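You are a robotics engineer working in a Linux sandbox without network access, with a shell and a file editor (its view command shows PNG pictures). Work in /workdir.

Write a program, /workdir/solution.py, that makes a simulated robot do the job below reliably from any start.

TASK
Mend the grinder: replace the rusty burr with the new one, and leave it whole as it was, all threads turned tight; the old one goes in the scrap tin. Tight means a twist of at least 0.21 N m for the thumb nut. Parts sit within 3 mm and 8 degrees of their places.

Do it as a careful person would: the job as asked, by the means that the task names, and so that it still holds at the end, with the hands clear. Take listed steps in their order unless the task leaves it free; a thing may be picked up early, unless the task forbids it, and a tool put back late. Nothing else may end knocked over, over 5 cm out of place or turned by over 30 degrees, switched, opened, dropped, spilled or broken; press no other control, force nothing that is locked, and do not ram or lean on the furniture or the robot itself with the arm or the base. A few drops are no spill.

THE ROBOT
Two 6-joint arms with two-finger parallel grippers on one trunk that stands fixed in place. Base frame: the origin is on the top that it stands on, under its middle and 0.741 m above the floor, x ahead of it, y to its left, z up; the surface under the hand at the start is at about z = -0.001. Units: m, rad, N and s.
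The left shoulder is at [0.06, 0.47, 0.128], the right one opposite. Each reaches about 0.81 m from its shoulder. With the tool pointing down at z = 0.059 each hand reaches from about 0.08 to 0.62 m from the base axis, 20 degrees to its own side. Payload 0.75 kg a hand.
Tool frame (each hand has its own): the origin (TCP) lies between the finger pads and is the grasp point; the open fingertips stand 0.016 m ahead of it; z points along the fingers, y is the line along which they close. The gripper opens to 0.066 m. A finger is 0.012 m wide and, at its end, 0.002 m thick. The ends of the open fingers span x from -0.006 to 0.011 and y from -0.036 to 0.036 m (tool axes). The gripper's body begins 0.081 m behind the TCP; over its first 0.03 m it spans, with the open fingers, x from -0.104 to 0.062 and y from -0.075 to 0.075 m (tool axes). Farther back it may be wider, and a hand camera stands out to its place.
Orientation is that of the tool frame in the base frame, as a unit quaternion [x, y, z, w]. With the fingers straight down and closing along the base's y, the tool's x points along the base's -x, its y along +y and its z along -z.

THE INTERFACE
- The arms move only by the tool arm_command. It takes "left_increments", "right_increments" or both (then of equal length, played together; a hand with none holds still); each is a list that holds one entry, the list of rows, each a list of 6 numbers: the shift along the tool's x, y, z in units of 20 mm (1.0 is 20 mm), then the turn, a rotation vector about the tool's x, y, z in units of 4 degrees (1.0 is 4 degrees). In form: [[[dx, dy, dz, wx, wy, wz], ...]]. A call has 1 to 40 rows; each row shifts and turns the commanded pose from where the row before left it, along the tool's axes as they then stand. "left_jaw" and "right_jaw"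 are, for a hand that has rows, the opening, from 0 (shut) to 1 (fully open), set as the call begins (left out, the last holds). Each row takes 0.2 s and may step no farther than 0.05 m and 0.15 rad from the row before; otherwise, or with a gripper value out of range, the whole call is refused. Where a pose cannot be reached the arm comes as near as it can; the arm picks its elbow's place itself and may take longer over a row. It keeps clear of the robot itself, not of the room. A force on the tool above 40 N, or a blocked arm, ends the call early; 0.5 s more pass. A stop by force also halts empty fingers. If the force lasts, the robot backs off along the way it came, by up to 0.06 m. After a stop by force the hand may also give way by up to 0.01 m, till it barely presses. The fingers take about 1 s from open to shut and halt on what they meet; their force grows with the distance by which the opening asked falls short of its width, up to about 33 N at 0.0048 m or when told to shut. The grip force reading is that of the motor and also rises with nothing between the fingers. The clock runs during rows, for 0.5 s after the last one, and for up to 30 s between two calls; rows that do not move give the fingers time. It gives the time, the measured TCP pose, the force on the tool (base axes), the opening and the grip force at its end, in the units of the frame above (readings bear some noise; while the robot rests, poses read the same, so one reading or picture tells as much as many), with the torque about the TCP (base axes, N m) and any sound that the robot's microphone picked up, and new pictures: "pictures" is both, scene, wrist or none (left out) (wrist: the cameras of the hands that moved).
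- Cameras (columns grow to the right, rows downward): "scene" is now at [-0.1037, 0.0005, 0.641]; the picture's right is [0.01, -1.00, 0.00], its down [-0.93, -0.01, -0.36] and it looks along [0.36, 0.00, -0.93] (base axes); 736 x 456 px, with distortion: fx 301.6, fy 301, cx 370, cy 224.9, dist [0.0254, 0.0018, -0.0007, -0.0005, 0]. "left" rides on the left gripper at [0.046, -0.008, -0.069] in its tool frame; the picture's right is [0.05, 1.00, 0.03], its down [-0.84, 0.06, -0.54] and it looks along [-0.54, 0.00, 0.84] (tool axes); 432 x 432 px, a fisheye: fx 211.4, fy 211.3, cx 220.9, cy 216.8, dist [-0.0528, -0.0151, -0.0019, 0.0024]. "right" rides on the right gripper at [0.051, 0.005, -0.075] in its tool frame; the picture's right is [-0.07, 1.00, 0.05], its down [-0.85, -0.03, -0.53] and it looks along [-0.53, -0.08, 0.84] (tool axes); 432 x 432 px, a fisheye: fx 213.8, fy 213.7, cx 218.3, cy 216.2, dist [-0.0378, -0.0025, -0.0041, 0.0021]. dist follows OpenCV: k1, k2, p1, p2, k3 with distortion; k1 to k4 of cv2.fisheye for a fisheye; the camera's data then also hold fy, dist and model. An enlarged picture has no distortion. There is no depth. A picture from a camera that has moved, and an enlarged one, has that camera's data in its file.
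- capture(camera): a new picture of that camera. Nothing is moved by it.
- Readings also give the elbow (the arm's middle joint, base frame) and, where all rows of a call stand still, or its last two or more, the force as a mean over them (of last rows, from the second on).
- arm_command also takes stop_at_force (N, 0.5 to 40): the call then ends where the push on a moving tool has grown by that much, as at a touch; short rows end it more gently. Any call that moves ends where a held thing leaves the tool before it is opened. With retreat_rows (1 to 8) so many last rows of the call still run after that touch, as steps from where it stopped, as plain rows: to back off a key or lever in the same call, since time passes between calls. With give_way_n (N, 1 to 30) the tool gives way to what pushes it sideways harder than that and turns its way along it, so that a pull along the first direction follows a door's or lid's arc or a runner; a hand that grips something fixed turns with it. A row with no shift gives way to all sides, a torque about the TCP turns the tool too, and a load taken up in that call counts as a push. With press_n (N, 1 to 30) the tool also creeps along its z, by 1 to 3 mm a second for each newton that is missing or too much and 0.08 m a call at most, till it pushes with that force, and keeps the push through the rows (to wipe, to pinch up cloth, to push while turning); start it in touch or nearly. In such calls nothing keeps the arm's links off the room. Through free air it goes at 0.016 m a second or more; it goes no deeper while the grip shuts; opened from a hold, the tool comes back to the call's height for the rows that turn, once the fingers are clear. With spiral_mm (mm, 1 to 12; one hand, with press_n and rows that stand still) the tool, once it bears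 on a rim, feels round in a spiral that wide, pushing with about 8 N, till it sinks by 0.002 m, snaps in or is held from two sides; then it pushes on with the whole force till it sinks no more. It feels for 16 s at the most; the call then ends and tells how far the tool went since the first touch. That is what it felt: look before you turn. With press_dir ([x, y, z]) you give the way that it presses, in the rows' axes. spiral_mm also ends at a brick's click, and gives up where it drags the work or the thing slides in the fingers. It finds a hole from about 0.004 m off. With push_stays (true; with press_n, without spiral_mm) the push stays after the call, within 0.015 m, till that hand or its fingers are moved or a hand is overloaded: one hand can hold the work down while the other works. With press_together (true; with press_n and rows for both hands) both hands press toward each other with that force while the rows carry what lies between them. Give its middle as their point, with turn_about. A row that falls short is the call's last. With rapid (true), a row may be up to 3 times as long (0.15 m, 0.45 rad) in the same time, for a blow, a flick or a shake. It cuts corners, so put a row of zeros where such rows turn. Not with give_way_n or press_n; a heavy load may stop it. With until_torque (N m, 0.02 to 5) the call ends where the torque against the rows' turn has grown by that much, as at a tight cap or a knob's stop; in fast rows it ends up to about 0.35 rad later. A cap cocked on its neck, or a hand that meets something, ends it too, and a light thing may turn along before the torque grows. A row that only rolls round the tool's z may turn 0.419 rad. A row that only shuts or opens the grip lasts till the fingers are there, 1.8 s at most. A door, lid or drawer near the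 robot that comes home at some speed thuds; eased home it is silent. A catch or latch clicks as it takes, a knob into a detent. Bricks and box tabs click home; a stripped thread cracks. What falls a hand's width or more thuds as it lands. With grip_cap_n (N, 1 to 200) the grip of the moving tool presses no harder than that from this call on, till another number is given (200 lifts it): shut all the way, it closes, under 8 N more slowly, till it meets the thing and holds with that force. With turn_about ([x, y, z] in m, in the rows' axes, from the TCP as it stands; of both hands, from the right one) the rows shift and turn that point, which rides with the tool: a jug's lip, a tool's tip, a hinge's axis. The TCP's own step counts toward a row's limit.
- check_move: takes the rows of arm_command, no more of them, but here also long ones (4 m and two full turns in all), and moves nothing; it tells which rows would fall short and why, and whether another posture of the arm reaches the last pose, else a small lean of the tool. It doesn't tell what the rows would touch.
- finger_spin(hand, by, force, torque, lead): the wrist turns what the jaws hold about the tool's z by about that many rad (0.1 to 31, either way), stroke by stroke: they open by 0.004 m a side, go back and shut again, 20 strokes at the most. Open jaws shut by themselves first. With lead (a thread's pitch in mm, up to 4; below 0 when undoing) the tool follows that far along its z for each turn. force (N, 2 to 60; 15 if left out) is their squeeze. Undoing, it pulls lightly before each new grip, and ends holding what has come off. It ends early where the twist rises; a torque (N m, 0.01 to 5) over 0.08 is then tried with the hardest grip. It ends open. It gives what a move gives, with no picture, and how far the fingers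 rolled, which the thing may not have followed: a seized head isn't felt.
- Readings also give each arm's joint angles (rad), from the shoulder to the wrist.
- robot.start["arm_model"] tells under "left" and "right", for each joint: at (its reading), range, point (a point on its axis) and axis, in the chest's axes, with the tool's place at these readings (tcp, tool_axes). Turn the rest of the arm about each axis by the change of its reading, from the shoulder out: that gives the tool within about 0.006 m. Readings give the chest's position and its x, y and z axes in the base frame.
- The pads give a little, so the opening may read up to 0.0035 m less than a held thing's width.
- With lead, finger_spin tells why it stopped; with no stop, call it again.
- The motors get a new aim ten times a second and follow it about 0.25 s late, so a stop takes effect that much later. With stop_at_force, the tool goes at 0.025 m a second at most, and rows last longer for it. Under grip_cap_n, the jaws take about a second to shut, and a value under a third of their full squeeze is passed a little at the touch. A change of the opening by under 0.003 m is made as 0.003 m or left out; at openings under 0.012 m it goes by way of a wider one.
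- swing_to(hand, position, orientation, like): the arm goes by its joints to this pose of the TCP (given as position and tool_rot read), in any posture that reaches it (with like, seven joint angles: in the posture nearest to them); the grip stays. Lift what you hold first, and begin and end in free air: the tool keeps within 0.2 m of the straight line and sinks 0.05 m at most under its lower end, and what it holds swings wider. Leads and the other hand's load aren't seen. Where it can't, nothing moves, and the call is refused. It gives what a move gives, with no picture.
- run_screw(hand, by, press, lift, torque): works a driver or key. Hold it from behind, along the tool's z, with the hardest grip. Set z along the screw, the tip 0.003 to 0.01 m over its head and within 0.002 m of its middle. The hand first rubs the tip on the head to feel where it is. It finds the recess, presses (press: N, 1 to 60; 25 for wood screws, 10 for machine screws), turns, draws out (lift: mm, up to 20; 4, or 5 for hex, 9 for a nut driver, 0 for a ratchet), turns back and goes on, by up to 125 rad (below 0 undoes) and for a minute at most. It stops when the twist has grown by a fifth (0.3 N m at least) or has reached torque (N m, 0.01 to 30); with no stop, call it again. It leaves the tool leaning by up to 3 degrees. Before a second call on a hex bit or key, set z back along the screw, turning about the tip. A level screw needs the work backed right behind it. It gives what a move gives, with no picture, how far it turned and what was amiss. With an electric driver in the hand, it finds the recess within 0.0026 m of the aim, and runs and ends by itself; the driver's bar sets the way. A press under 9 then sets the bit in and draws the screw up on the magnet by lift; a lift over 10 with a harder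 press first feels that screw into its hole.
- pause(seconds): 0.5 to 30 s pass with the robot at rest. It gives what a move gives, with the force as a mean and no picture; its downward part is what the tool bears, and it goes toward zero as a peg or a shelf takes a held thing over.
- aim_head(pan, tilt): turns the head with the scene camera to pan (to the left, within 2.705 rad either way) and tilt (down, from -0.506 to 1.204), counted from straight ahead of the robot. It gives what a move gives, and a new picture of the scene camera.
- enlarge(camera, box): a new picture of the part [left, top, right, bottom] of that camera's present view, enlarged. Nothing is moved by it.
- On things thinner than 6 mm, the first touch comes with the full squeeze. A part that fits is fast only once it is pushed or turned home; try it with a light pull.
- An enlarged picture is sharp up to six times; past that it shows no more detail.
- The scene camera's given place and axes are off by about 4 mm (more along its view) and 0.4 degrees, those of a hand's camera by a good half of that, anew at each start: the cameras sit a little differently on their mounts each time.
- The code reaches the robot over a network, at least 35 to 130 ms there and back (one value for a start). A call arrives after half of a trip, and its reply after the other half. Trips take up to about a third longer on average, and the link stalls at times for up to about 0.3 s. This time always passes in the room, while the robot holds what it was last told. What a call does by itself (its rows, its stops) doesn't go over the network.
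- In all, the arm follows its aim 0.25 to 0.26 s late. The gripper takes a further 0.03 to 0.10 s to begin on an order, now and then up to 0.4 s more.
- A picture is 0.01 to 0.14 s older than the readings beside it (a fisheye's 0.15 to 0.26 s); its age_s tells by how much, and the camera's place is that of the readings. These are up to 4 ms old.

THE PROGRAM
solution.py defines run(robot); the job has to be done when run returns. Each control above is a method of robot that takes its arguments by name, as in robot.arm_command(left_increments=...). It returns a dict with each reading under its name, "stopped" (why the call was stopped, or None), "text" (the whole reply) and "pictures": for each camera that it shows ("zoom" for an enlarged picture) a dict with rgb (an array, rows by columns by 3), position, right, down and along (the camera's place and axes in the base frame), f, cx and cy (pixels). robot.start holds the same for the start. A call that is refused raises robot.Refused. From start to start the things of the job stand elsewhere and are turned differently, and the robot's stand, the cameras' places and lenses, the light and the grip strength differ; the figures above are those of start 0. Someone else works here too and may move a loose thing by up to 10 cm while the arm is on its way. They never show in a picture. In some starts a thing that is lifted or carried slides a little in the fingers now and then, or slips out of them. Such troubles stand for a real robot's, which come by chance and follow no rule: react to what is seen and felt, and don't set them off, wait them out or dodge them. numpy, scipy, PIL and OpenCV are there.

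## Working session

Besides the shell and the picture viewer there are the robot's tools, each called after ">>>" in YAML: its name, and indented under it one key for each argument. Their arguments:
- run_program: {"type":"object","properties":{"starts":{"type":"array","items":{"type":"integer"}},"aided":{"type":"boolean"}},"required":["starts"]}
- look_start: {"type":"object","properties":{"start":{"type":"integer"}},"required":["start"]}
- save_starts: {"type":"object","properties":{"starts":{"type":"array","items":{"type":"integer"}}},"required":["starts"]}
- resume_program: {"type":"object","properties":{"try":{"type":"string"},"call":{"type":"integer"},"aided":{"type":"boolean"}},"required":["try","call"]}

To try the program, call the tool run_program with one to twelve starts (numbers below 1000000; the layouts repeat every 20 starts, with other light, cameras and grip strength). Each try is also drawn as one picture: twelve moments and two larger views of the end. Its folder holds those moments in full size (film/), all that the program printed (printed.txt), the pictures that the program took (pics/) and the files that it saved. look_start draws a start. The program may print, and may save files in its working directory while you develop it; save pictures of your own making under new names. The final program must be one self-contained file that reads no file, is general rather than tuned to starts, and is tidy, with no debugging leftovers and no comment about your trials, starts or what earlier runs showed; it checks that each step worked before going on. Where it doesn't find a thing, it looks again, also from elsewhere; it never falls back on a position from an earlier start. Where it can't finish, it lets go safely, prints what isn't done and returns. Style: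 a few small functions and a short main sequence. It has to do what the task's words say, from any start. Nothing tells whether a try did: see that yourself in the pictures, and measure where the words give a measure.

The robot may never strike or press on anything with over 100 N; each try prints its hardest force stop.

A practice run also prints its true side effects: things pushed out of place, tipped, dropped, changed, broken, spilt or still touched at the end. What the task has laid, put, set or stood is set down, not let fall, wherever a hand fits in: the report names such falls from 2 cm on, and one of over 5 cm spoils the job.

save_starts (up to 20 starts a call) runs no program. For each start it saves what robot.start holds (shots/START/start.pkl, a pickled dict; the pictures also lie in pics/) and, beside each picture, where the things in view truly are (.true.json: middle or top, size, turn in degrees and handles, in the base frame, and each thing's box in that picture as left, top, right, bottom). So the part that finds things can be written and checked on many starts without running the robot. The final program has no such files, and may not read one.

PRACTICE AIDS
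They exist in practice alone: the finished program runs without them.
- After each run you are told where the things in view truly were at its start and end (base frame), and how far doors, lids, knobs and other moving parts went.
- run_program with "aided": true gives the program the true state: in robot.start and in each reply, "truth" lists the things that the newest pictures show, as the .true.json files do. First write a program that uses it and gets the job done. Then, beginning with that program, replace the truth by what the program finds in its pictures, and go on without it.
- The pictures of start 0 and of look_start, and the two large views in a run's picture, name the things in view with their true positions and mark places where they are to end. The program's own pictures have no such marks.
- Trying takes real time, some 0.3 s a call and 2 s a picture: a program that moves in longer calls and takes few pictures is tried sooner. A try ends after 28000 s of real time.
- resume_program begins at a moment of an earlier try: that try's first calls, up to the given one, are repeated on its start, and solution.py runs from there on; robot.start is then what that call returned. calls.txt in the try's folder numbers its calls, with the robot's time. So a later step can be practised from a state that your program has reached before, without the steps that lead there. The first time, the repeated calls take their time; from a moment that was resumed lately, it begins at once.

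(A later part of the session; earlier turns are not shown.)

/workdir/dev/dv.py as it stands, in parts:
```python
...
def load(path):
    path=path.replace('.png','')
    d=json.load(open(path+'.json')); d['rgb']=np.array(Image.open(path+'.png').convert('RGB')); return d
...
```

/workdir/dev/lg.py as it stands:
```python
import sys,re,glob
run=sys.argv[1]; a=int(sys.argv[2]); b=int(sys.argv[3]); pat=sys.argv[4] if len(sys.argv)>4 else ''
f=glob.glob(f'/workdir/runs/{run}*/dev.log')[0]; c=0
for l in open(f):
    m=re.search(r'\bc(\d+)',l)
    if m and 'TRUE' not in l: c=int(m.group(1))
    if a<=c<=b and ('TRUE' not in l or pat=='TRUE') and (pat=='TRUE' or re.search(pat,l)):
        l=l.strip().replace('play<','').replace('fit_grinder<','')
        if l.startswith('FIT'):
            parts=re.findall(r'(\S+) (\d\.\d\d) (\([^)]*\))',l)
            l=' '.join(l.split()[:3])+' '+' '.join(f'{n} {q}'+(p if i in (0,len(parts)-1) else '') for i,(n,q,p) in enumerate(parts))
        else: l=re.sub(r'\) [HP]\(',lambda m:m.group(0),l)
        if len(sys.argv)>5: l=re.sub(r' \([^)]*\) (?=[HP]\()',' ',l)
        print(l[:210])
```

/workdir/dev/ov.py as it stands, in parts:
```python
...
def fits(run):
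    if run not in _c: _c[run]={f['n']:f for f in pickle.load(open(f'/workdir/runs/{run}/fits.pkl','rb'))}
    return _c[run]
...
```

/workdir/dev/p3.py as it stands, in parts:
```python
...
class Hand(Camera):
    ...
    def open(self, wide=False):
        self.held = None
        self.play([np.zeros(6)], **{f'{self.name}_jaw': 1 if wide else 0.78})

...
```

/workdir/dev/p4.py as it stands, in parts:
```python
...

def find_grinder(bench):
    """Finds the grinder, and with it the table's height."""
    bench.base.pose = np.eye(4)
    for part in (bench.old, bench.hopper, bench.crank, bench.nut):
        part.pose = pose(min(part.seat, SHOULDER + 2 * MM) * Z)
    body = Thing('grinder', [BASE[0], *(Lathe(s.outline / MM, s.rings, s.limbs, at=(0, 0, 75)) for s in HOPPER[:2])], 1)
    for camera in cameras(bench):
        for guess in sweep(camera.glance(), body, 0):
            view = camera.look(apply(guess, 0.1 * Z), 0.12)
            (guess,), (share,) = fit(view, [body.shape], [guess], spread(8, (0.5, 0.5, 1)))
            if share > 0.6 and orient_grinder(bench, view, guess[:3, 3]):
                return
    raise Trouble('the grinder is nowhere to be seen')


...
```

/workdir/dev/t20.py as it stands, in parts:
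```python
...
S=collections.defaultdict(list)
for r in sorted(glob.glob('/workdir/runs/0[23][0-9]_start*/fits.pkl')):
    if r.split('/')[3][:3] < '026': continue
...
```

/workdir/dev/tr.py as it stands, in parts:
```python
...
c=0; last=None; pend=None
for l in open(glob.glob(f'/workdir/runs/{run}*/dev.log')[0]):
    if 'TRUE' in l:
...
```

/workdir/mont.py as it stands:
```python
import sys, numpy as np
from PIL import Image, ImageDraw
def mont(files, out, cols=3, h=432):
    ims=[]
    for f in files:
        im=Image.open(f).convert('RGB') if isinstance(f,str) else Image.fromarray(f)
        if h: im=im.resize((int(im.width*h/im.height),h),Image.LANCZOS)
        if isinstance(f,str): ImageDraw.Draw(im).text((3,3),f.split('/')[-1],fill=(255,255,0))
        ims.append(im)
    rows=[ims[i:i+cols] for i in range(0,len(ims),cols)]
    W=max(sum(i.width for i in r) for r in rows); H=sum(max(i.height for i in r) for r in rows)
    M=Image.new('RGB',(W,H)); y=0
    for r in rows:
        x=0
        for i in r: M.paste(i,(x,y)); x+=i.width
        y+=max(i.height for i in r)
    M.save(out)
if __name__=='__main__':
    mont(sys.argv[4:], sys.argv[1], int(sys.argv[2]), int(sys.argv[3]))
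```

>>> run_program:
  starts: [75,76,81,87,88,89,90,91,92,93,94,95]

```text
start 75: the program ran to its end; ended at 997 s after 706 calls; force stops 0; side effects: none; picture: runs/031_start75/film.png
truly, at the start (base frame, m): new burr middle [0.103, -0.165, 0.018], turned 84.0 degrees; brass hopper middle [0.169, -0.015, 0.11], turned -95.0 degrees; grinder handle middle [0.167, -0.049, 0.165], turned -95.0 degrees; thumb nut middle [0.169, -0.015, 0.171], turned -28.0 degrees; rusty burr middle [0.169, -0.015, 0.093], turned -95.0 degrees; scrap tin top [0.302, 0.177, 0.0], turned -49.0 degrees; leaflet middle [0.388, -0.177, 0.128], turned -101.0 degrees; scrap tin middle [0.302, 0.177, 0.01], turned -49.0 degrees
truly, at the end (base frame, m): new burr middle [0.17, -0.015, 0.093], turned 84.0 degrees; brass hopper middle [0.17, -0.014, 0.11], turned -96.0 degrees; grinder handle middle [0.166, -0.048, 0.167], turned -97.0 degrees; thumb nut middle [0.169, -0.015, 0.169], turned -23.0 degrees; rusty burr middle [0.308, 0.168, 0.022], turned -60.0 degrees; scrap tin top [0.302, 0.177, 0.0], turned -49.0 degrees; leaflet middle [0.388, -0.177, 0.128], turned -101.0 degrees; scrap tin middle [0.302, 0.177, 0.01], turned -49.0 degrees
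The grinder is mended.
real 1184s cpu 81s

start 76: the program ran to its end; ended at 1517 s after 1226 calls; force stops 0; side effects: none; picture: runs/031_start76/film.png
truly, at the start (base frame, m): new burr middle [0.335, -0.17, 0.018], turned -132.0 degrees; brass hopper middle [0.379, -0.031, 0.11], turned -92.0 degrees; grinder handle middle [0.378, -0.066, 0.165], turned -92.0 degrees; thumb nut middle [0.379, -0.031, 0.172], turned -160.0 degrees; rusty burr middle [0.379, -0.031, 0.093], turned -92.0 degrees; scrap tin top [0.291, 0.19, 0.0], turned -92.0 degrees; scrap tin middle [0.291, 0.19, 0.01], turned -92.0 degrees
truly, at the end (base frame, m): new burr middle [0.379, -0.031, 0.093], turned -91.0 degrees; brass hopper middle [0.379, -0.03, 0.11], turned -92.0 degrees; grinder handle middle [0.377, -0.064, 0.167], turned -93.0 degrees; thumb nut middle [0.379, -0.031, 0.17], turned -66.0 degrees; rusty burr middle [0.296, 0.184, 0.022], turned -80.0 degrees; scrap tin top [0.291, 0.19, 0.0], turned -92.0 degrees; scrap tin middle [0.291, 0.19, 0.01], turned -92.0 degrees
The grinder is mended.
real 1623s cpu 90s

start 81: the program ran to its end; ended at 968 s after 709 calls; force stops 0; side effects: none; picture: runs/031_start81/film.png
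truly, at the start (base frame, m): new burr middle [0.084, -0.23, 0.022], turned 156.0 degrees; brass hopper middle [0.172, -0.098, 0.114], turned -90.0 degrees; grinder handle middle [0.172, -0.132, 0.17], turned -90.0 degrees; thumb nut middle [0.172, -0.098, 0.174], turned 143.0 degrees; rusty burr middle [0.172, -0.098, 0.097], turned -90.0 degrees; scrap tin top [0.118, 0.096, 0.004], turned -91.0 degrees; leaflet middle [0.401, -0.227, 0.133], turned -95.0 degrees
truly, at the end (base frame, m): new burr middle [0.172, -0.097, 0.097], turned 179.0 degrees; brass hopper middle [0.173, -0.097, 0.114], turned -92.0 degrees; grinder handle middle [0.171, -0.131, 0.171], turned -92.0 degrees; thumb nut middle [0.172, -0.098, 0.173], turned 26.0 degrees; rusty burr middle [0.119, 0.091, 0.026], turned -97.0 degrees; scrap tin top [0.118, 0.096, 0.004], turned -91.0 degrees; leaflet middle [0.401, -0.227, 0.133], turned -95.0 degrees
The grinder is mended.
real 1189s cpu 83s

start 87: the program ran to its end; ended at 926 s after 671 calls; force stops 0; side effects: none; picture: runs/031_start87/film.png
truly, at the start (base frame, m): new burr middle [0.223, -0.089, 0.013], turned -138.0 degrees; brass hopper middle [0.331, -0.108, 0.105], turned -86.0 degrees; grinder handle middle [0.333, -0.142, 0.16], turned -86.0 degrees; thumb nut middle [0.331, -0.108, 0.166], turned 179.0 degrees; rusty burr middle [0.331, -0.108, 0.088], turned -86.0 degrees; scrap tin top [0.234, 0.152, -0.005], turned -93.0 degrees; leaflet middle [0.544, -0.388, 0.123], turned -98.0 degrees
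truly, at the end (base frame, m): new burr middle [0.33, -0.107, 0.088], turned 94.0 degrees; brass hopper middle [0.332, -0.107, 0.105], turned -86.0 degrees; grinder handle middle [0.332, -0.141, 0.162], turned -87.0 degrees; thumb nut middle [0.331, -0.108, 0.164], turned 121.0 degrees; rusty burr middle [0.245, 0.15, 0.017], turned -59.0 degrees; scrap tin top [0.234, 0.152, -0.005], turned -93.0 degrees; leaflet middle [0.544, -0.388, 0.123], turned -98.0 degrees
The grinder is mended.
real 1108s cpu 77s

start 88: the program ran to its end; ended at 1622 s after 1295 calls; force stops 0; side effects: none; picture: runs/031_start88/film.png
truly, at the start (base frame, m): new burr middle [0.368, -0.135, 0.021], turned 65.0 degrees; brass hopper middle [0.332, -0.012, 0.113], turned -84.0 degrees; grinder handle middle [0.336, -0.046, 0.169], turned -84.0 degrees; thumb nut middle [0.332, -0.012, 0.173], turned 174.0 degrees; rusty burr middle [0.332, -0.012, 0.096], turned -84.0 degrees; scrap tin top [0.179, 0.14, 0.003], turned -60.0 degrees; scrap tin middle [0.179, 0.14, 0.013], turned -60.0 degrees; leaflet middle [0.616, -0.14, 0.132], turned -73.0 degrees
truly, at the end (base frame, m): new burr middle [0.332, -0.012, 0.096], turned 96.0 degrees; brass hopper middle [0.333, -0.012, 0.113], turned -85.0 degrees; grinder handle middle [0.335, -0.045, 0.17], turned -85.0 degrees; thumb nut middle [0.332, -0.012, 0.173], turned -57.0 degrees; rusty burr middle [0.179, 0.134, 0.025], turned -101.0 degrees; scrap tin top [0.179, 0.14, 0.003], turned -60.0 degrees
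The grinder is mended.
real 1703s cpu 87s

start 89: the program ran to its end; ended at 1097 s after 789 calls; force stops 0; side effects: none; picture: runs/031_start89/film.png
truly, at the start (base frame, m): new burr middle [0.248, -0.194, 0.019], turned -35.0 degrees; brass hopper middle [0.323, -0.072, 0.111], turned -95.0 degrees; grinder handle middle [0.32, -0.105, 0.168], turned -95.0 degrees; thumb nut middle [0.323, -0.072, 0.17], turned -95.0 degrees; rusty burr middle [0.323, -0.072, 0.094], turned -95.0 degrees; scrap tin top [0.315, 0.206, 0.001], turned -121.0 degrees; scrap tin middle [0.315, 0.206, 0.011], turned -121.0 degrees; leaflet middle [0.504, -0.321, 0.129], turned -86.0 degrees
truly, at the end (base frame, m): new burr middle [0.323, -0.071, 0.094], turned -5.0 degrees; brass hopper middle [0.324, -0.071, 0.111], turned -95.0 degrees; grinder handle middle [0.319, -0.105, 0.168], turned -97.0 degrees; thumb nut middle [0.323, -0.072, 0.17], turned 110.0 degrees; rusty burr middle [0.316, 0.204, 0.023], turned -80.0 degrees; scrap tin top [0.315, 0.206, 0.001], turned -121.0 degrees; leaflet middle [0.504, -0.321, 0.129], turned -86.0 degrees; scrap tin middle [0.315, 0.206, 0.011], turned -121.0 degrees
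The grinder is mended.
real 1310s cpu 116s

start 90: the program ran to its end; ended at 1023 s after 758 calls; force stops 0; side effects: none; picture: runs/031_start90/film.png
truly, at the start (base frame, m): new burr middle [0.149, -0.279, 0.02], turned 21.0 degrees; brass hopper middle [0.172, -0.039, 0.112], turned -91.0 degrees; grinder handle middle [0.172, -0.074, 0.167], turned -91.0 degrees; thumb nut middle [0.172, -0.039, 0.174], turned -135.0 degrees; rusty burr middle [0.172, -0.039, 0.095], turned -91.0 degrees; scrap tin top [0.148, 0.155, 0.002], turned -90.0 degrees; leaflet middle [0.389, -0.281, 0.131], turned -95.0 degrees
truly, at the end (base frame, m): new burr middle [0.172, -0.039, 0.095], turned -2.0 degrees; brass hopper middle [0.172, -0.038, 0.112], turned -92.0 degrees; grinder handle middle [0.17, -0.073, 0.169], turned -93.0 degrees; thumb nut middle [0.172, -0.039, 0.172], turned -155.0 degrees; rusty burr middle [0.149, 0.151, 0.024], turned -80.0 degrees; scrap tin top [0.148, 0.155, 0.002], turned -90.0 degrees; leaflet middle [0.389, -0.281, 0.131], turned -95.0 degrees
[c344] Trouble: the new burr is not where it should be.
The grinder is mended.
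real 1266s cpu 123s

start 91: the program ran to its end; ended at 1327 s after 1036 calls; force stops 0; side effects: none; picture: runs/031_start91/film.png
truly, at the start (base frame, m): new burr middle [0.302, -0.113, 0.012], turned -128.0 degrees; brass hopper middle [0.303, -0.006, 0.104], turned -93.0 degrees; grinder handle middle [0.302, -0.04, 0.16], turned -93.0 degrees; thumb nut middle [0.303, -0.006, 0.165], turned -14.0 degrees; rusty burr middle [0.303, -0.006, 0.087], turned -93.0 degrees; scrap tin top [0.194, 0.128, -0.006], turned -75.0 degrees; scrap tin middle [0.194, 0.128, 0.004], turned -75.0 degrees; leaflet middle [0.604, -0.21, 0.123], turned -95.0 degrees
truly, at the end (base frame, m): new burr middle [0.304, -0.006, 0.087], turned -93.0 degrees; brass hopper middle [0.304, -0.006, 0.104], turned -94.0 degrees; grinder handle middle [0.301, -0.039, 0.161], turned -94.0 degrees; thumb nut middle [0.303, -0.006, 0.164], turned -156.0 degrees; rusty burr middle [0.197, 0.124, 0.016], turned -99.0 degrees; scrap tin top [0.194, 0.128, -0.006], turned -75.0 degrees
The grinder is mended.
real 1509s cpu 99s

start 92: the program ran to its end; ended at 979 s after 703 calls; force stops 0; side effects: none; picture: runs/031_start92/film.png
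truly, at the start (base frame, m): new burr middle [0.068, -0.196, 0.012], turned 13.0 degrees; brass hopper middle [0.149, 0.002, 0.104], turned -87.0 degrees; grinder handle middle [0.15, -0.031, 0.161], turned -87.0 degrees; thumb nut middle [0.149, 0.002, 0.164], turned -87.0 degrees; rusty burr middle [0.149, 0.002, 0.087], turned -87.0 degrees; scrap tin top [0.183, 0.158, -0.006], turned -96.0 degrees; scrap tin middle [0.183, 0.158, 0.004], turned -96.0 degrees; leaflet middle [0.434, -0.321, 0.123], turned -98.0 degrees
truly, at the end (base frame, m): new burr middle [0.149, 0.003, 0.087], turned 3.0 degrees; brass hopper middle [0.15, 0.003, 0.104], turned -87.0 degrees; grinder handle middle [0.15, -0.031, 0.161], turned -89.0 degrees; thumb nut middle [0.149, 0.002, 0.164], turned 119.0 degrees; rusty burr middle [0.183, 0.152, 0.016], turned -79.0 degrees; scrap tin top [0.183, 0.158, -0.006], turned -96.0 degrees; leaflet middle [0.434, -0.321, 0.123], turned -98.0 degrees
The grinder is mended.
real 1170s cpu 77s

start 93: the program ran to its end; ended at 952 s after 700 calls; force stops 0; side effects: none; picture: runs/031_start93/film.png
truly, at the start (base frame, m): new burr middle [0.036, -0.104, 0.021], turned 175.0 degrees; brass hopper middle [0.214, 0.006, 0.113], turned -92.0 degrees; grinder handle middle [0.213, -0.028, 0.17], turned -92.0 degrees; thumb nut middle [0.214, 0.006, 0.172], turned -92.0 degrees; rusty burr middle [0.214, 0.006, 0.096], turned -92.0 degrees; scrap tin top [0.232, 0.164, 0.003], turned -122.0 degrees; scrap tin middle [0.232, 0.164, 0.013], turned -122.0 degrees; leaflet middle [0.537, -0.196, 0.131], turned -94.0 degrees
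truly, at the end (base frame, m): new burr middle [0.214, 0.006, 0.096], turned 178.0 degrees; brass hopper middle [0.215, 0.006, 0.113], turned -94.0 degrees; grinder handle middle [0.212, -0.028, 0.17], turned -94.0 degrees; thumb nut middle [0.214, 0.006, 0.172], turned -156.0 degrees; rusty burr middle [0.234, 0.154, 0.025], turned -81.0 degrees; scrap tin top [0.232, 0.164, 0.003], turned -122.0 degrees; leaflet middle [0.537, -0.196, 0.131], turned -94.0 degrees; scrap tin middle [0.232, 0.164, 0.013], turned -122.0 degrees
The grinder is mended.
real 1156s cpu 78s

start 94: the program ran to its end; ended at 1017 s after 742 calls; force stops 0; side effects: none; picture: runs/031_start94/film.png
truly, at the start (base frame, m): new burr middle [0.143, -0.249, 0.016], turned -13.0 degrees; brass hopper middle [0.162, -0.098, 0.108], turned -85.0 degrees; grinder handle middle [0.164, -0.131, 0.165], turned -85.0 degrees; thumb nut middle [0.162, -0.098, 0.167], turned -85.0 degrees; rusty burr middle [0.162, -0.098, 0.091], turned -85.0 degrees; scrap tin top [0.023, 0.179, -0.002], turned -35.0 degrees; leaflet middle [0.439, -0.213, 0.126], turned -102.0 degrees
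truly, at the end (base frame, m): new burr middle [0.161, -0.097, 0.091], turned 5.0 degrees; brass hopper middle [0.162, -0.098, 0.108], turned -86.0 degrees; grinder handle middle [0.163, -0.131, 0.165], turned -88.0 degrees; thumb nut middle [0.162, -0.098, 0.167], turned 165.0 degrees; rusty burr middle [0.02, 0.167, 0.02], turned -100.0 degrees; scrap tin top [0.023, 0.179, -0.002], turned -35.0 degrees; leaflet middle [0.439, -0.213, 0.126], turned -102.0 degrees
[c579] Trouble: the thumb nut slipped out of the fingers.
The grinder is mended.
real 1217s cpu 88s

start 95: the program ran to its end; ended at 985 s after 677 calls; force stops 0; side effects: none; picture: runs/031_start95/film.png
truly, at the start (base frame, m): new burr middle [0.103, -0.165, 0.018], turned 84.0 degrees; brass hopper middle [0.169, -0.015, 0.11], turned -95.0 degrees; grinder handle middle [0.167, -0.049, 0.165], turned -95.0 degrees; thumb nut middle [0.169, -0.015, 0.171], turned -28.0 degrees; rusty burr middle [0.169, -0.015, 0.093], turned -95.0 degrees; scrap tin top [0.302, 0.177, 0.0], turned -49.0 degrees; leaflet middle [0.388, -0.177, 0.128], turned -101.0 degrees; scrap tin middle [0.302, 0.177, 0.01], turned -49.0 degrees
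truly, at the end (base frame, m): new burr middle [0.17, -0.015, 0.093], turned 84.0 degrees; brass hopper middle [0.17, -0.014, 0.11], turned -96.0 degrees; grinder handle middle [0.166, -0.048, 0.167], turned -97.0 degrees; thumb nut middle [0.169, -0.015, 0.169], turned -23.0 degrees; rusty burr middle [0.307, 0.17, 0.022], turned -59.0 degrees; scrap tin top [0.302, 0.177, 0.0], turned -49.0 degrees; leaflet middle [0.388, -0.177, 0.128], turned -101.0 degrees; scrap tin middle [0.302, 0.177, 0.01], turned -49.0 degrees
The grinder is mended.
real 1159s cpu 78s
```

```bash
cd /workdir/dev; cat > t24.py <<'E'
from dv import *
import collections,re
runs=[r for p in sys.argv[1:] for r in sorted(glob.glob(f'/workdir/runs/{p}_start*'))]
S=collections.defaultdict(list)
for r in runs:
    tag=r.split('/')[3].replace('_start','/')[1:]
    top={}
    for f in pickle.load(open(r+'/fits.pkl','rb')):
        who=f['who'].replace('fit_grinder<','')
        if 'find<' in who or 'find_grinder' in who and 'orient' not in who: continue
        k=(f['call'],who)
        if k not in top or f['shares'][[0,-1]].sum()>top[k]['shares'][[0,-1]].sum(): top[k]=f
    for (c,who),f in top.items():
        S[who[:28],f['names'][-1]].append((round(float(f['shares'][-1]),2),tag,f['n']))
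        if len(f['names'])>1: S[who[:28],'BASE'].append((round(float(f['shares'][0]),2),tag,f['n']))
for k,v in sorted(S.items()):
    v.sort()
    if v[0][0]<0.7: print(*k,len(v),'med',v[len(v)//2][0],' '.join(f'{a}@{b}#{c}' for a,b,c in [x for x in v if x[0]>0.45][:3]))
F=collections.defaultdict(list)
for r in runs:
    tag=r.split('/')[3].replace('_start','/')[1:]
    for l in open(r+'/dev.log'):
        m=re.match(r'c(\d+) t\d+ \w (\S+) .* F\[([^\]]*)\] M(\S+)',l)
        if m: F[m[2].replace('play<','')].append((round(norm(np.array(m[3].split(),float))),tag,m[1]))
for k,v in F.items():
    v.sort(reverse=True)
    if v[0][0]>17: print(k,len(v),' '.join(f'{a}N@{b}c{c}' for a,b,c in v[:4]))
E
python3 t24.py 029 030 031
```

```text
locate<confirm BASE 1147 med 0.9 0.62@30/82#260 0.66@29/64#176 0.69@30/77#212
locate<confirm burr 72 med 0.87 0.69@30/78#115 0.72@29/64#105 0.73@30/76#265
locate<confirm crank 72 med 0.87 0.79@31/91#219 0.8@30/79#35 0.81@31/91#44
locate<confirm nut 928 med 0.86 0.69@31/87#193 0.73@29/63#190 0.73@29/63#194
locate<line_up burr 36 med 0.89 0.49@30/82#241 0.62@29/63#166 0.72@29/65#203
locate<line_up crank 35 med 0.8 0.67@29/71#231 0.68@30/79#261 0.72@31/91#227
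see_held<line_up<put_on crank 72 med 0.83 0.61@30/81#176 0.64@30/80#214 0.64@30/81#174
see_held<line_up<put_on nut 70 med 0.73 0.65@29/71#230 0.66@29/73#185 0.66@30/77#194
see_held<set_down<lay_aside nut 35 med 0.73 0.66@30/77#45 0.66@30/86#45 0.67@31/95#33
sight<look_again<pick_up burr 78 med 0.83 0.72@30/86#164 0.73@29/71#200 0.75@29/73#153
sight<look_again<pick_up crank 73 med 0.94 0.87@30/79#249 0.88@31/75#170 0.88@31/92#171
sight<look_again<pick_up hopper 78 med 0.95 0.86@30/76#483 0.9@30/76#482 0.9@30/77#176
sight<look_again<scrap tin 36 med 0.85 0.65@31/87#105 0.67@30/76#267 0.68@31/76#120
move<go 3827 19N@31/92c429 19N@31/75c428 19N@29/72c411 19N@29/69c423
rest<look<locate 1472 19N@31/89c524 19N@30/80c660 19N@29/69c426 18N@31/95c416
move<lower 10433 26N@30/80c512 25N@31/91c644 24N@30/86c839 23N@30/80c511
move<settle 1540 20N@31/76c994 20N@31/76c969 20N@31/76c93 20N@31/76c886
close<grip_nut 787 21N@29/71c32 20N@29/71c890 20N@29/66c920 19N@31/76c983
move<turn_nut 988 21N@31/76c1214 20N@31/76c1217 20N@30/78c892 19N@31/76c1215
move<tug 544 25N@30/80c88 24N@31/91c145 24N@31/88c309 23N@31/93c66
move<lift 3923 22N@31/87c245 20N@30/80c107 19N@30/85c264 19N@30/83c266
rest<look<see_held 468 20N@29/69c424 18N@31/95c414 18N@31/91c597 18N@29/71c598
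open<set_down 146 20N@29/72c148 19N@31/95c157 19N@30/84c178 18N@31/75c163
close<take_off 111 18N@29/66c349 17N@30/76c373 16N@31/76c356 11N@29/73c139
open<wring 35 18N@30/76c1389 16N@31/91c1030 15N@30/86c1231 14N@30/78c1089
```

```bash
cd /workdir/runs; grep -l 'slipped out' 0{1,2,3}*/printed.txt | grep -v '^025' | sed -E 's/.*start([0-9]+).*/\1/' | sort -n | uniq -c | awk '{printf "%s(%s) ",$2,$1}'
```

```text
6(1) 10(1) 14(1) 16(2) 18(2) 23(1) 34(1) 38(1) 39(1) 40(1) 45(1) 55(1) 57(1) 72(2) 75(1) 76(1) 82(1) 94(1) 
```

>>> run_program:
  starts: [14,16,18,23,34,38,39,40,45,55,72,82]

```text
start 14: the program ran to its end; ended at 1001 s after 728 calls; force stops 0; side effects: none; picture: runs/032_start14/film.png
truly, at the start (base frame, m): new burr middle [0.143, -0.249, 0.016], turned -13.0 degrees; brass hopper middle [0.162, -0.098, 0.108], turned -85.0 degrees; grinder handle middle [0.164, -0.131, 0.165], turned -85.0 degrees; thumb nut middle [0.162, -0.098, 0.167], turned -85.0 degrees; rusty burr middle [0.162, -0.098, 0.091], turned -85.0 degrees; scrap tin top [0.023, 0.179, -0.002], turned -35.0 degrees; leaflet middle [0.439, -0.213, 0.126], turned -102.0 degrees
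truly, at the end (base frame, m): new burr middle [0.161, -0.097, 0.091], turned 4.0 degrees; brass hopper middle [0.163, -0.097, 0.108], turned -86.0 degrees; grinder handle middle [0.164, -0.131, 0.165], turned -87.0 degrees; thumb nut middle [0.162, -0.098, 0.167], turned 166.0 degrees; rusty burr middle [0.02, 0.169, 0.02], turned -99.0 degrees; scrap tin top [0.023, 0.179, -0.002], turned -35.0 degrees; leaflet middle [0.439, -0.213, 0.126], turned -102.0 degrees
[c263] Trouble: the rusty burr slipped out of the fingers.
The grinder is mended.
real 1232s cpu 95s

start 16: the program ran to its end; ended at 1457 s after 1280 calls; force stops 0; side effects: none; picture: runs/032_start16/film.png
truly, at the start (base frame, m): new burr middle [0.335, -0.169, 0.018], turned -132.0 degrees; brass hopper middle [0.379, -0.031, 0.11], turned -92.0 degrees; grinder handle middle [0.378, -0.066, 0.165], turned -92.0 degrees; thumb nut middle [0.379, -0.031, 0.172], turned -160.0 degrees; rusty burr middle [0.379, -0.031, 0.093], turned -92.0 degrees; scrap tin top [0.291, 0.19, 0.0], turned -92.0 degrees; scrap tin middle [0.291, 0.19, 0.01], turned -92.0 degrees
truly, at the end (base frame, m): new burr middle [0.379, -0.031, 0.093], turned -92.0 degrees; brass hopper middle [0.379, -0.03, 0.11], turned -92.0 degrees; grinder handle middle [0.377, -0.064, 0.167], turned -93.0 degrees; thumb nut middle [0.379, -0.031, 0.17], turned -64.0 degrees; rusty burr middle [0.292, 0.185, 0.022], turned -81.0 degrees; scrap tin top [0.291, 0.19, 0.0], turned -92.0 degrees; scrap tin middle [0.291, 0.19, 0.01], turned -92.0 degrees
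[c703] Trouble: the hopper does not come to rest on its seat.
The grinder is mended.
real 1659s cpu 97s

start 18: the program ran to its end; ended at 1449 s after 1115 calls; force stops 0; side effects: none; picture: runs/032_start18/film.png
truly, at the start (base frame, m): new burr middle [0.412, -0.168, 0.021], turned 45.0 degrees; brass hopper middle [0.348, -0.03, 0.113], turned -86.0 degrees; grinder handle middle [0.35, -0.064, 0.17], turned -86.0 degrees; thumb nut middle [0.348, -0.03, 0.172], turned -86.0 degrees; rusty burr middle [0.348, -0.03, 0.096], turned -86.0 degrees; scrap tin top [0.228, 0.162, 0.003], turned -125.0 degrees; leaflet middle [0.578, -0.178, 0.131], turned -95.0 degrees
truly, at the end (base frame, m): new burr middle [0.348, -0.03, 0.096], turned 93.0 degrees; brass hopper middle [0.349, -0.029, 0.113], turned -87.0 degrees; grinder handle middle [0.35, -0.063, 0.17], turned -88.0 degrees; thumb nut middle [0.348, -0.03, 0.172], turned -60.0 degrees; rusty burr middle [0.236, 0.152, 0.025], turned -81.0 degrees; scrap tin top [0.228, 0.162, 0.003], turned -125.0 degrees; scrap tin middle [0.228, 0.162, 0.013], turned -125.0 degrees
The grinder is mended.
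real 1636s cpu 104s

start 23: the program ran to its end; ended at 919 s after 711 calls; force stops 0; side effects: none; picture: runs/032_start23/film.png
truly, at the start (base frame, m): new burr middle [0.193, -0.205, 0.02], turned 174.0 degrees; brass hopper middle [0.229, -0.115, 0.112], turned -84.0 degrees; grinder handle middle [0.232, -0.149, 0.168], turned -84.0 degrees; thumb nut middle [0.229, -0.115, 0.173], turned -70.0 degrees; rusty burr middle [0.229, -0.115, 0.095], turned -84.0 degrees; scrap tin top [0.197, 0.171, 0.002], turned -71.0 degrees; leaflet middle [0.493, -0.244, 0.131], turned -96.0 degrees
truly, at the end (base frame, m): new burr middle [0.228, -0.115, 0.095], turned -174.0 degrees; brass hopper middle [0.229, -0.114, 0.112], turned -83.0 degrees; grinder handle middle [0.231, -0.148, 0.169], turned -86.0 degrees; thumb nut middle [0.229, -0.115, 0.172], turned -72.0 degrees; rusty burr middle [0.199, 0.16, 0.024], turned -79.0 degrees; scrap tin top [0.197, 0.171, 0.002], turned -71.0 degrees; leaflet middle [0.493, -0.244, 0.131], turned -96.0 degrees; scrap tin middle [0.197, 0.171, 0.012], turned -71.0 degrees
The grinder is mended.
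real 1147s cpu 79s

start 34: the program ran to its end; ended at 980 s after 704 calls; force stops 0; side effects: none; picture: runs/032_start34/film.png
truly, at the start (base frame, m): new burr middle [0.143, -0.249, 0.016], turned -13.0 degrees; brass hopper middle [0.162, -0.098, 0.108], turned -85.0 degrees; grinder handle middle [0.164, -0.131, 0.165], turned -85.0 degrees; thumb nut middle [0.162, -0.098, 0.167], turned -85.0 degrees; rusty burr middle [0.162, -0.098, 0.091], turned -85.0 degrees; scrap tin top [0.023, 0.179, -0.002], turned -35.0 degrees; leaflet middle [0.439, -0.213, 0.126], turned -102.0 degrees
truly, at the end (base frame, m): new burr middle [0.161, -0.097, 0.091], turned 5.0 degrees; brass hopper middle [0.161, -0.097, 0.108], turned -85.0 degrees; grinder handle middle [0.163, -0.131, 0.165], turned -88.0 degrees; thumb nut middle [0.162, -0.098, 0.167], turned 166.0 degrees; rusty burr middle [0.02, 0.168, 0.02], turned -99.0 degrees; scrap tin top [0.023, 0.179, -0.002], turned -35.0 degrees; leaflet middle [0.439, -0.213, 0.126], turned -102.0 degrees
The grinder is mended.
real 1233s cpu 82s

start 38: the program ran to its end; ended at 1496 s after 1189 calls; force stops 0; side effects: none; picture: runs/032_start38/film.png
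truly, at the start (base frame, m): new burr middle [0.412, -0.168, 0.021], turned 45.0 degrees; brass hopper middle [0.348, -0.03, 0.113], turned -86.0 degrees; grinder handle middle [0.35, -0.064, 0.17], turned -86.0 degrees; thumb nut middle [0.348, -0.03, 0.172], turned -86.0 degrees; rusty burr middle [0.348, -0.03, 0.096], turned -86.0 degrees; scrap tin top [0.228, 0.162, 0.003], turned -125.0 degrees; scrap tin middle [0.228, 0.162, 0.013], turned -125.0 degrees; leaflet middle [0.578, -0.177, 0.131], turned -95.0 degrees
truly, at the end (base frame, m): new burr middle [0.348, -0.03, 0.096], turned 94.0 degrees; brass hopper middle [0.349, -0.029, 0.113], turned -87.0 degrees; grinder handle middle [0.35, -0.063, 0.17], turned -88.0 degrees; thumb nut middle [0.348, -0.03, 0.172], turned -60.0 degrees; rusty burr middle [0.233, 0.157, 0.025], turned -81.0 degrees; scrap tin top [0.228, 0.162, 0.003], turned -125.0 degrees; scrap tin middle [0.228, 0.162, 0.013], turned -125.0 degrees
[c627] Trouble: the hopper slipped out of the fingers.
[c715] Trouble: the hopper does not come to rest on its seat.
The grinder is mended.
real 1763s cpu 161s

start 39: the program ran to its end; ended at 934 s after 681 calls; force stops 0; side effects: none; picture: runs/032_start39/film.png
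truly, at the start (base frame, m): new burr middle [0.252, -0.204, 0.015], turned 130.0 degrees; brass hopper middle [0.344, -0.056, 0.107], turned -95.0 degrees; grinder handle middle [0.341, -0.091, 0.162], turned -95.0 degrees; thumb nut middle [0.344, -0.056, 0.169], turned -165.0 degrees; rusty burr middle [0.344, -0.056, 0.09], turned -95.0 degrees; scrap tin top [0.233, 0.223, -0.003], turned -131.0 degrees; leaflet middle [0.516, -0.315, 0.126], turned -87.0 degrees; scrap tin middle [0.233, 0.223, 0.007], turned -131.0 degrees
truly, at the end (base frame, m): new burr middle [0.344, -0.056, 0.09], turned 175.0 degrees; brass hopper middle [0.345, -0.056, 0.107], turned -96.0 degrees; grinder handle middle [0.34, -0.089, 0.164], turned -97.0 degrees; thumb nut middle [0.344, -0.056, 0.166], turned 156.0 degrees; rusty burr middle [0.249, 0.223, 0.019], turned -80.0 degrees; scrap tin top [0.233, 0.223, -0.003], turned -131.0 degrees; leaflet middle [0.516, -0.315, 0.126], turned -87.0 degrees; scrap tin middle [0.233, 0.223, 0.007], turned -131.0 degrees
The grinder is mended.
real 1154s cpu 78s

start 40: the program ran to its end; ended at 1142 s after 796 calls; force stops 0; side effects: none; picture: runs/032_start40/film.png
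truly, at the start (base frame, m): new burr middle [0.245, -0.106, 0.021], turned -53.0 degrees; brass hopper middle [0.181, 0.019, 0.113], turned -87.0 degrees; grinder handle middle [0.183, -0.014, 0.169], turned -87.0 degrees; thumb nut middle [0.181, 0.019, 0.173], turned 83.0 degrees; rusty burr middle [0.181, 0.019, 0.096], turned -87.0 degrees; scrap tin top [0.112, 0.29, 0.003], turned -56.0 degrees; leaflet middle [0.478, -0.184, 0.132], turned -101.0 degrees; scrap tin middle [0.112, 0.29, 0.013], turned -56.0 degrees
truly, at the end (base frame, m): new burr middle [0.181, 0.02, 0.096], turned 2.0 degrees; brass hopper middle [0.181, 0.02, 0.113], turned -89.0 degrees; grinder handle middle [0.182, -0.014, 0.17], turned -89.0 degrees; thumb nut middle [0.181, 0.019, 0.173], turned 14.0 degrees; rusty burr middle [0.113, 0.287, 0.025], turned -100.0 degrees; scrap tin top [0.112, 0.29, 0.003], turned -56.0 degrees; scrap tin middle [0.112, 0.29, 0.013], turned -56.0 degrees; leaflet middle [0.478, -0.184, 0.132], turned -101.0 degrees
[c334] Trouble: the new burr slipped out of the fingers.
[c358] Trouble: the new burr is not where it should be.
[c403] Trouble: the new burr slipped out of the fingers.
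The grinder is mended.
real 1416s cpu 131s

start 45: the program ran to its end; ended at 1149 s after 825 calls; force stops 0; side effects: none; picture: runs/032_start45/film.png
truly, at the start (base frame, m): new burr middle [0.24, -0.139, 0.018], turned -174.0 degrees; brass hopper middle [0.18, -0.082, 0.11], turned -89.0 degrees; grinder handle middle [0.18, -0.116, 0.167], turned -89.0 degrees; thumb nut middle [0.18, -0.082, 0.169], turned -89.0 degrees; rusty burr middle [0.18, -0.082, 0.093], turned -89.0 degrees; scrap tin top [0.079, 0.203, 0.0], turned -53.0 degrees; leaflet middle [0.479, -0.264, 0.128], turned -90.0 degrees
truly, at the end (base frame, m): new burr middle [0.18, -0.082, 0.093], turned -89.0 degrees; brass hopper middle [0.179, -0.082, 0.11], turned 92.0 degrees; grinder handle middle [0.179, -0.115, 0.167], turned -91.0 degrees; thumb nut middle [0.18, -0.082, 0.169], turned -154.0 degrees; rusty burr middle [0.035, 0.228, 0.022], turned -109.0 degrees; scrap tin top [0.077, 0.205, 0.0], turned -54.0 degrees; leaflet middle [0.44, -0.28, 0.128], turned -79.0 degrees
[c500] Trouble: the hopper does not come to rest on its seat.
[c506] Trouble: the hopper slipped out of the fingers.
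The grinder is mended.
real 1517s cpu 177s

start 55: the program ran to its end; ended at 1023 s after 708 calls; force stops 0; side effects: none; picture: runs/032_start55/film.png
truly, at the start (base frame, m): new burr middle [0.103, -0.165, 0.018], turned 84.0 degrees; brass hopper middle [0.169, -0.015, 0.11], turned -95.0 degrees; grinder handle middle [0.167, -0.049, 0.165], turned -95.0 degrees; thumb nut middle [0.169, -0.015, 0.171], turned -28.0 degrees; rusty burr middle [0.169, -0.015, 0.093], turned -95.0 degrees; scrap tin top [0.302, 0.177, 0.0], turned -49.0 degrees; leaflet middle [0.388, -0.177, 0.128], turned -101.0 degrees; scrap tin middle [0.302, 0.177, 0.01], turned -49.0 degrees
truly, at the end (base frame, m): new burr middle [0.17, -0.015, 0.093], turned 84.0 degrees; brass hopper middle [0.17, -0.014, 0.11], turned -97.0 degrees; grinder handle middle [0.166, -0.048, 0.167], turned -97.0 degrees; thumb nut middle [0.169, -0.015, 0.169], turned -24.0 degrees; rusty burr middle [0.309, 0.171, 0.022], turned -59.0 degrees; scrap tin top [0.302, 0.177, 0.0], turned -49.0 degrees; leaflet middle [0.388, -0.177, 0.128], turned -101.0 degrees; scrap tin middle [0.302, 0.177, 0.01], turned -49.0 degrees
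[c185] Trouble: the hopper slipped out of the fingers.
The grinder is mended.
real 1288s cpu 130s

start 72: the program ran to its end; ended at 1057 s after 746 calls; force stops 0; side effects: none; picture: runs/032_start72/film.png
truly, at the start (base frame, m): new burr middle [0.068, -0.196, 0.012], turned 13.0 degrees; brass hopper middle [0.149, 0.002, 0.104], turned -87.0 degrees; grinder handle middle [0.15, -0.031, 0.161], turned -87.0 degrees; thumb nut middle [0.149, 0.002, 0.164], turned -87.0 degrees; rusty burr middle [0.149, 0.002, 0.087], turned -87.0 degrees; scrap tin top [0.183, 0.158, -0.006], turned -96.0 degrees; leaflet middle [0.434, -0.321, 0.123], turned -98.0 degrees; scrap tin middle [0.183, 0.158, 0.004], turned -96.0 degrees
truly, at the end (base frame, m): new burr middle [0.149, 0.003, 0.087], turned 3.0 degrees; brass hopper middle [0.15, 0.002, 0.104], turned -87.0 degrees; grinder handle middle [0.15, -0.031, 0.161], turned -89.0 degrees; thumb nut middle [0.149, 0.002, 0.164], turned 105.0 degrees; rusty burr middle [0.184, 0.151, 0.016], turned -80.0 degrees; scrap tin top [0.183, 0.158, -0.006], turned -96.0 degrees; leaflet middle [0.434, -0.321, 0.123], turned -98.0 degrees
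[c470] Trouble: the hopper does not come to rest on its seat.
The grinder is mended.
real 1285s cpu 85s

start 82: the program ran to its end; ended at 980 s after 716 calls; force stops 0; side effects: none; picture: runs/032_start82/film.png
truly, at the start (base frame, m): new burr middle [0.142, -0.187, 0.021], turned 61.0 degrees; brass hopper middle [0.168, -0.074, 0.113], turned -89.0 degrees; grinder handle middle [0.168, -0.107, 0.17], turned -89.0 degrees; thumb nut middle [0.168, -0.074, 0.172], turned -89.0 degrees; rusty burr middle [0.168, -0.074, 0.096], turned -89.0 degrees; scrap tin top [0.103, 0.155, 0.003], turned -85.0 degrees; leaflet middle [0.468, -0.273, 0.131], turned -93.0 degrees
truly, at the end (base frame, m): new burr middle [0.168, -0.074, 0.096], turned 91.0 degrees; brass hopper middle [0.168, -0.073, 0.113], turned -89.0 degrees; grinder handle middle [0.167, -0.107, 0.17], turned -91.0 degrees; thumb nut middle [0.168, -0.074, 0.172], turned -153.0 degrees; rusty burr middle [0.099, 0.154, 0.025], turned -82.0 degrees; scrap tin top [0.103, 0.155, 0.003], turned -85.0 degrees; leaflet middle [0.468, -0.273, 0.131], turned -93.0 degrees
The grinder is mended.
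real 1216s cpu 85s
```

```bash
cd /workdir/dev; python3 lg.py 032_start72 440 472 '' s | cut -c1-150 | grep -v 'rest<' | awk 'NR<=7 || NR>20'; echo; python3 lg.py 032_start45 466 507 '' s | cut -c1-150 | grep -v 'rest<' | awk '/FIT/ || NR>27'; echo;  python3 lg.py 032_start16 698 703 '' s | cut -c1-150; python3 lg.py 032_start38 711 715 '' s | cut -c1-150
```

```text
FIT168 c440 see_held<line_up<put_on hopper 0.91(-0.0,0.0,-0.0|h-0.0 t0.0,0.0)
c441 t614 r move<settle P(1.1,0.2,194.1|h0.0 t-0.1,-0.2) F[ 3 13  2] M0.02 w24.5
c442 t614 r move<settle P(-0.1,-0.2,194.5|h0.0 t-0.1,-0.1) F[ 1  4 -4] M-0.01 w24.5
c443 t616 r move<lower P(-0.9,-1.0,171.2|h-0.1 t-0.2,0.3) F[ 4 16  3] M0.03 w24.5
c444 t618 r move<lower P(-0.6,-1.2,145.6|h-0.1 t-0.1,0.1) F[ 3 16  2] M0.00 w24.5
c445 t618 r move<lower P(0.1,0.4,136.9|h0.2 t0.3,0.0) F[ 4 15  2] M-0.02 w24.5
c446 t619 r move<lower P(0.5,0.4,134.8|h0.2 t0.2,-0.1) F[ 4 15  1] M0.02 w24.5
c460 t631 r move<lower P(0.2,-1.0,106.3|h0.1 t0.0,0.3) F[ 2 10  2] M0.00 w24.5
c461 t632 r move<lower P(-0.2,-1.3,94.5|h0.1 t0.0,0.6) F[3 8 2] M0.04 w24.5
c462 t633 r move<lower P(-1.2,-1.2,93.3|h0.2 t0.1,0.8) F[1 6 1] M0.00 w24.5
c463 t634 r move<lower P(-0.9,-1.3,90.0|h0.2 t0.1,0.8) F[0 7 1] M0.00 w24.5
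c464 t634 r move<lower P(-0.4,-1.3,87.1|h0.2 t0.1,0.8) F[1 6 1] M0.06 w24.5
c465 t635 r move<lower P(-1.0,-1.0,85.6|h0.2 t0.1,1.0) F[1 5 0] M0.02 w24.5
c466 t636 r move<lower P(-1.3,-1.3,84.9|h0.2 t0.1,1.2) F[0 4 2] M0.02 w24.5
c467 t637 r move<lower P(-1.8,-1.7,83.1|h0.0 t0.0,1.2) F[0 3 2] M-0.03 w24.5
c468 t638 r move<lower P(-1.1,-1.6,79.2|h0.2 t0.2,1.2) F[0 2 1] M0.04 w24.5
c469 t639 r move<lower P(-1.9,-1.3,78.7|h-0.0 t0.2,1.4) F[1 5 8] M0.00 w24.5
c470 t639 r move<lower P(-2.4,-1.1,78.7|h0.1 t0.3,1.6) F[ 1  5 11] M0.06 w24.5
TROUBLE c470 the hopper does not come to rest on its seat
c471 t642 r move<go P(-0.5,-2.1,207.2|h0.4 t0.1,1.1) F[ -3 -13 -11] M0.03 w24.5
c472 t648 r move<go P(477.4,81.4,243.6|h-93.4 t-1.2,-10.0) F[-5  0 -9] M0.00 w24.5

FIT204 c468 see_held<line_up<put_on hopper 0.98(-0.0,0.1,-0.0|h-0.0 t0.0,0.0)
c494 t651 r move<lower P(-2.1,1.3,81.8|h-0.1 t0.5,1.9) F[3 7 6] M0.01 w22.7
c495 t652 r move<lower P(-3.3,1.4,81.4|h-0.1 t0.6,2.2) F[ 3 10 10] M-0.01 w23.0
c496 t653 r move<lower P(-5.1,1.7,81.2|h-0.1 t0.7,2.7) F[ 2  9 12] M0.05 w23.0
c497 t654 r move<lower P(-5.4,1.9,81.2|h-0.1 t0.8,2.9) F[ 2  7 16] M0.01 w23.0
c498 t654 r move<lower P(-5.8,1.8,81.2|h-0.1 t0.8,3.1) F[ 0  8 15] M0.03 w23.0
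c499 t655 r move<lower P(-6.1,1.8,81.0|h-0.1 t0.8,3.3) F[ 2  6 17] M-0.03 w23.0
c500 t656 r move<lower P(-6.1,1.9,81.0|h-0.1 t0.9,3.4) F[ 2  4 19] M0.01 w23.0
TROUBLE c500 the hopper does not come to rest on its seat
c501 t659 r move<go P(-2.4,1.4,203.2|h-0.4 t0.4,1.1) F[ -2 -10 -10] M0.01 w22.7
c502 t660 r move<go P(-6.4,2.0,217.4|h-0.1 t0.6,2.4) F[ -2  -6 -10] M-0.02 w22.7
c503 t664 r move<go P(385.6,84.3,240.4|h-68.1 t-1.8,0.2) F[-4  0 -9] M-0.04 w22.7
c504 t665 r move<go P(387.9,86.2,246.5|h-68.5 t-0.2,-0.4) F[-3 -1 -6] M0.01 w22.7
c506 t673 r open<note H(-34.4,40.0,269.7|h157.1 t-1.2,0.5) F[ 0 -2 -1] M-0.02 w51.2
TROUBLE c506 the hopper slipped out of the fingers
c506 t671 r move<go H(-34.4,40.0,269.7|h157.1 t-1.2,0.5) F[ 0 -2 -1] M-0.02 w51.2 stopped in row 22 (right hand): the held thing left the tool; the co
c507 t678 r move<go H(389.6,83.3,315.3|h89.1 t1.1,0.7) F[-4  2 -7] M-0.04 w51.2

c698 t773 r move<lower P(-2.2,0.9,81.4|h-0.2 t0.6,1.4) F[ 3  2 12] M0.00 w22.8
c699 t773 r move<lower P(-2.7,1.3,81.4|h-0.3 t0.8,1.7) F[ 1  0 14] M0.07 w22.8
c700 t774 r move<lower P(-2.6,1.4,81.4|h-0.3 t0.9,1.8) F[ 0 -2 15] M-0.01 w22.8
c701 t775 r move<lower P(-2.8,1.3,81.4|h-0.2 t0.8,1.9) F[-1 -3 17] M-0.01 w22.8
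c702 t776 r move<lower P(-3.2,1.6,81.3|h-0.3 t1.0,2.2) F[-2 -3 17] M0.05 w22.8
c703 t776 r move<lower P(-3.4,1.6,81.3|h-0.2 t1.1,2.4) F[-3 -5 18] M0.06 w22.8
TROUBLE c703 the hopper does not come to rest on its seat
c711 t896 r move<lower P(-3.8,2.7,79.2|h179.6 t-1.5,-2.5) F[ 2 -1 16] M0.13 w22.7
c712 t897 r move<lower P(-3.9,2.8,79.2|h179.6 t-1.6,-2.5) F[-2 -3 15] M0.06 w22.7
c713 t898 r move<lower P(-4.1,2.8,79.1|h179.6 t-1.7,-2.7) F[-1 -4 18] M0.16 w22.7
c714 t899 r move<lower P(-4.4,2.9,79.1|h179.6 t-1.7,-2.9) F[-3 -7 18] M0.07 w22.7
c715 t900 r move<lower P(-4.3,3.0,79.1|h179.6 t-1.8,-2.9) F[-4 -7 21] M0.15 w22.7
TROUBLE c715 the hopper does not come to rest on its seat
```

```bash
cd /workdir/dev; for r in "16 640 760" "38 660 775" "45 440 500"; do set -- $r; python3 lg.py 032_start$1 $2 $3 '' s | awk '/FIT/ && /held/ {print $1,$2,$5,$6,$7} /^c/{w=$NF; if (w ~ /^w/) {x=substr(w,2)+0; if (x-p>0.35||p-x>0.35) print $1,$4,$5,w; p=x}}' | cut -c1-90 | tr '\n' ';'; echo; echo; done; python3 lg.py 032_start45 507 640 'close|open|look_again' | cut -c1-120 | awk '!/FIT/ || $5+0>0.85'
```

```text
c640 move<go H(270.4,-97.0,106.9|h128.3 w51.9;c651 close<pick_up H(267.5,-88.8,67.0|h128.1 w22.8;FIT179 c661 0.94(-0.2,-0.0,0.1|h-2.4 t0.1,0.4) ;FIT181 c667 0.95(0.1,0.0,0.0|h-0.1 t-0.0,-0.0) ;FIT182 c710 0.94(-2.1,0.7,-10.3|h-0.0 t0.4,1.4) ;FIT184 c716 0.93(-0.0,0.0,-0.0|h-0.0 t0.0,-0.0) ;c753 open<put_on H(0.3,-1.1,151.4|h157.4 w51.9;

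c660 move<lift P(163.0,-287.9,6.9|h-156.6 w22.7;FIT291 c669 0.91(-0.1,-0.0,0.2|h-1.7 t-0.0,-0.0) ;FIT293 c675 0.91(-0.1,0.0,-0.0|h-0.0 t0.0,0.1) ;FIT294 c723 0.94(-1.9,0.9,-3.4|h-0.4 t0.6,1.4) ;FIT296 c728 0.94(-0.1,0.0,0.0|h-0.0 t0.0,0.0) ;c765 open<put_on H(-2.0,0.1,146.4|h157.3 w51.7;

c440 move<go H(491.1,137.3,154.2|h63.6 w51.0;c453 close<pick_up H(491.2,137.0,67.3|h64.0 w23.0;FIT202 c463 0.98(1.9,-0.5,-7.3|h-2.3 t0.2,-0.2) ;FIT204 c468 0.98(-0.0,0.1,-0.0|h-0.0 t0.0,0.0) ;

c522 t724 r open<pick_up (270.8,-470.0,310.4|h-0.1 t0.2,-0.1) H(387.3,86.6,321.0|h88.9 t0.2,-0.1) F[-4 -1 -5] M0.04 w51.
FIT277 c528 sight<look_again<pick_up hopper 0.95(1.3,5.4,0.3|h-0.4 t1.7,-0.4)
FIT278 c528 sight<look_again<pick_up hopper 0.87(3.8,4.1,0.3|h-24.2 t1.6,-0.5)
FIT279 c528 sight<look_again<pick_up hopper 0.87(5.3,1.6,0.3|h-9.3 t0.8,-1.5)
FIT280 c528 sight<look_again<pick_up hopper 0.86(5.4,-1.2,0.3|h-3.5 t-0.2,-1.7)
FIT281 c528 sight<look_again<pick_up hopper 0.88(4.0,-3.9,0.2|h-0.3 t-1.2,-1.2)
FIT282 c528 sight<look_again<pick_up hopper 0.89(1.6,-5.3,0.3|h12.9 t-1.7,-0.1)
FIT283 c531 sight<look_again<pick_up hopper 0.91(-0.3,-0.5,-0.3|h0.2 t0.0,0.0)
c540 t755 r close<pick_up (71.4,192.7,59.8|h110.5 t2.3,-40.9) H(-278.7,-101.3,70.4|h-160.5 t2.3,-40.9) F[ -2 -14   0] M-
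c586 t802 r open<put_on (175.8,-84.9,127.5|h67.4 t0.7,-41.3) H(0.7,-1.7,138.1|h156.4 t0.7,-41.3) F[0 3 3] M-0.02 w51.7
c597 t817 r open<pick_up (268.3,-473.0,311.2|h-0.3 t1.7,0.2) H(390.3,84.1,321.9|h88.7 t1.7,0.2) F[-3  1 -4] M-0.02 w51.7
FIT289 c601 sight<look_again<pick_up crank 0.94(-4.6,-1.8,-4.9|h-0.6 t-0.7,0.2)
FIT290 c605 sight<look_again<pick_up crank 0.95(-0.2,-0.3,-0.4|h-0.3 t-0.7,-0.1)
c614 t838 r close<pick_up (-87.5,-196.6,-9.6|h118.5 t1.3,0.1) H(107.7,-266.9,1.0|h-152.5 t1.3,0.1) F[ 2 -2  0] M-0.03 w2
```

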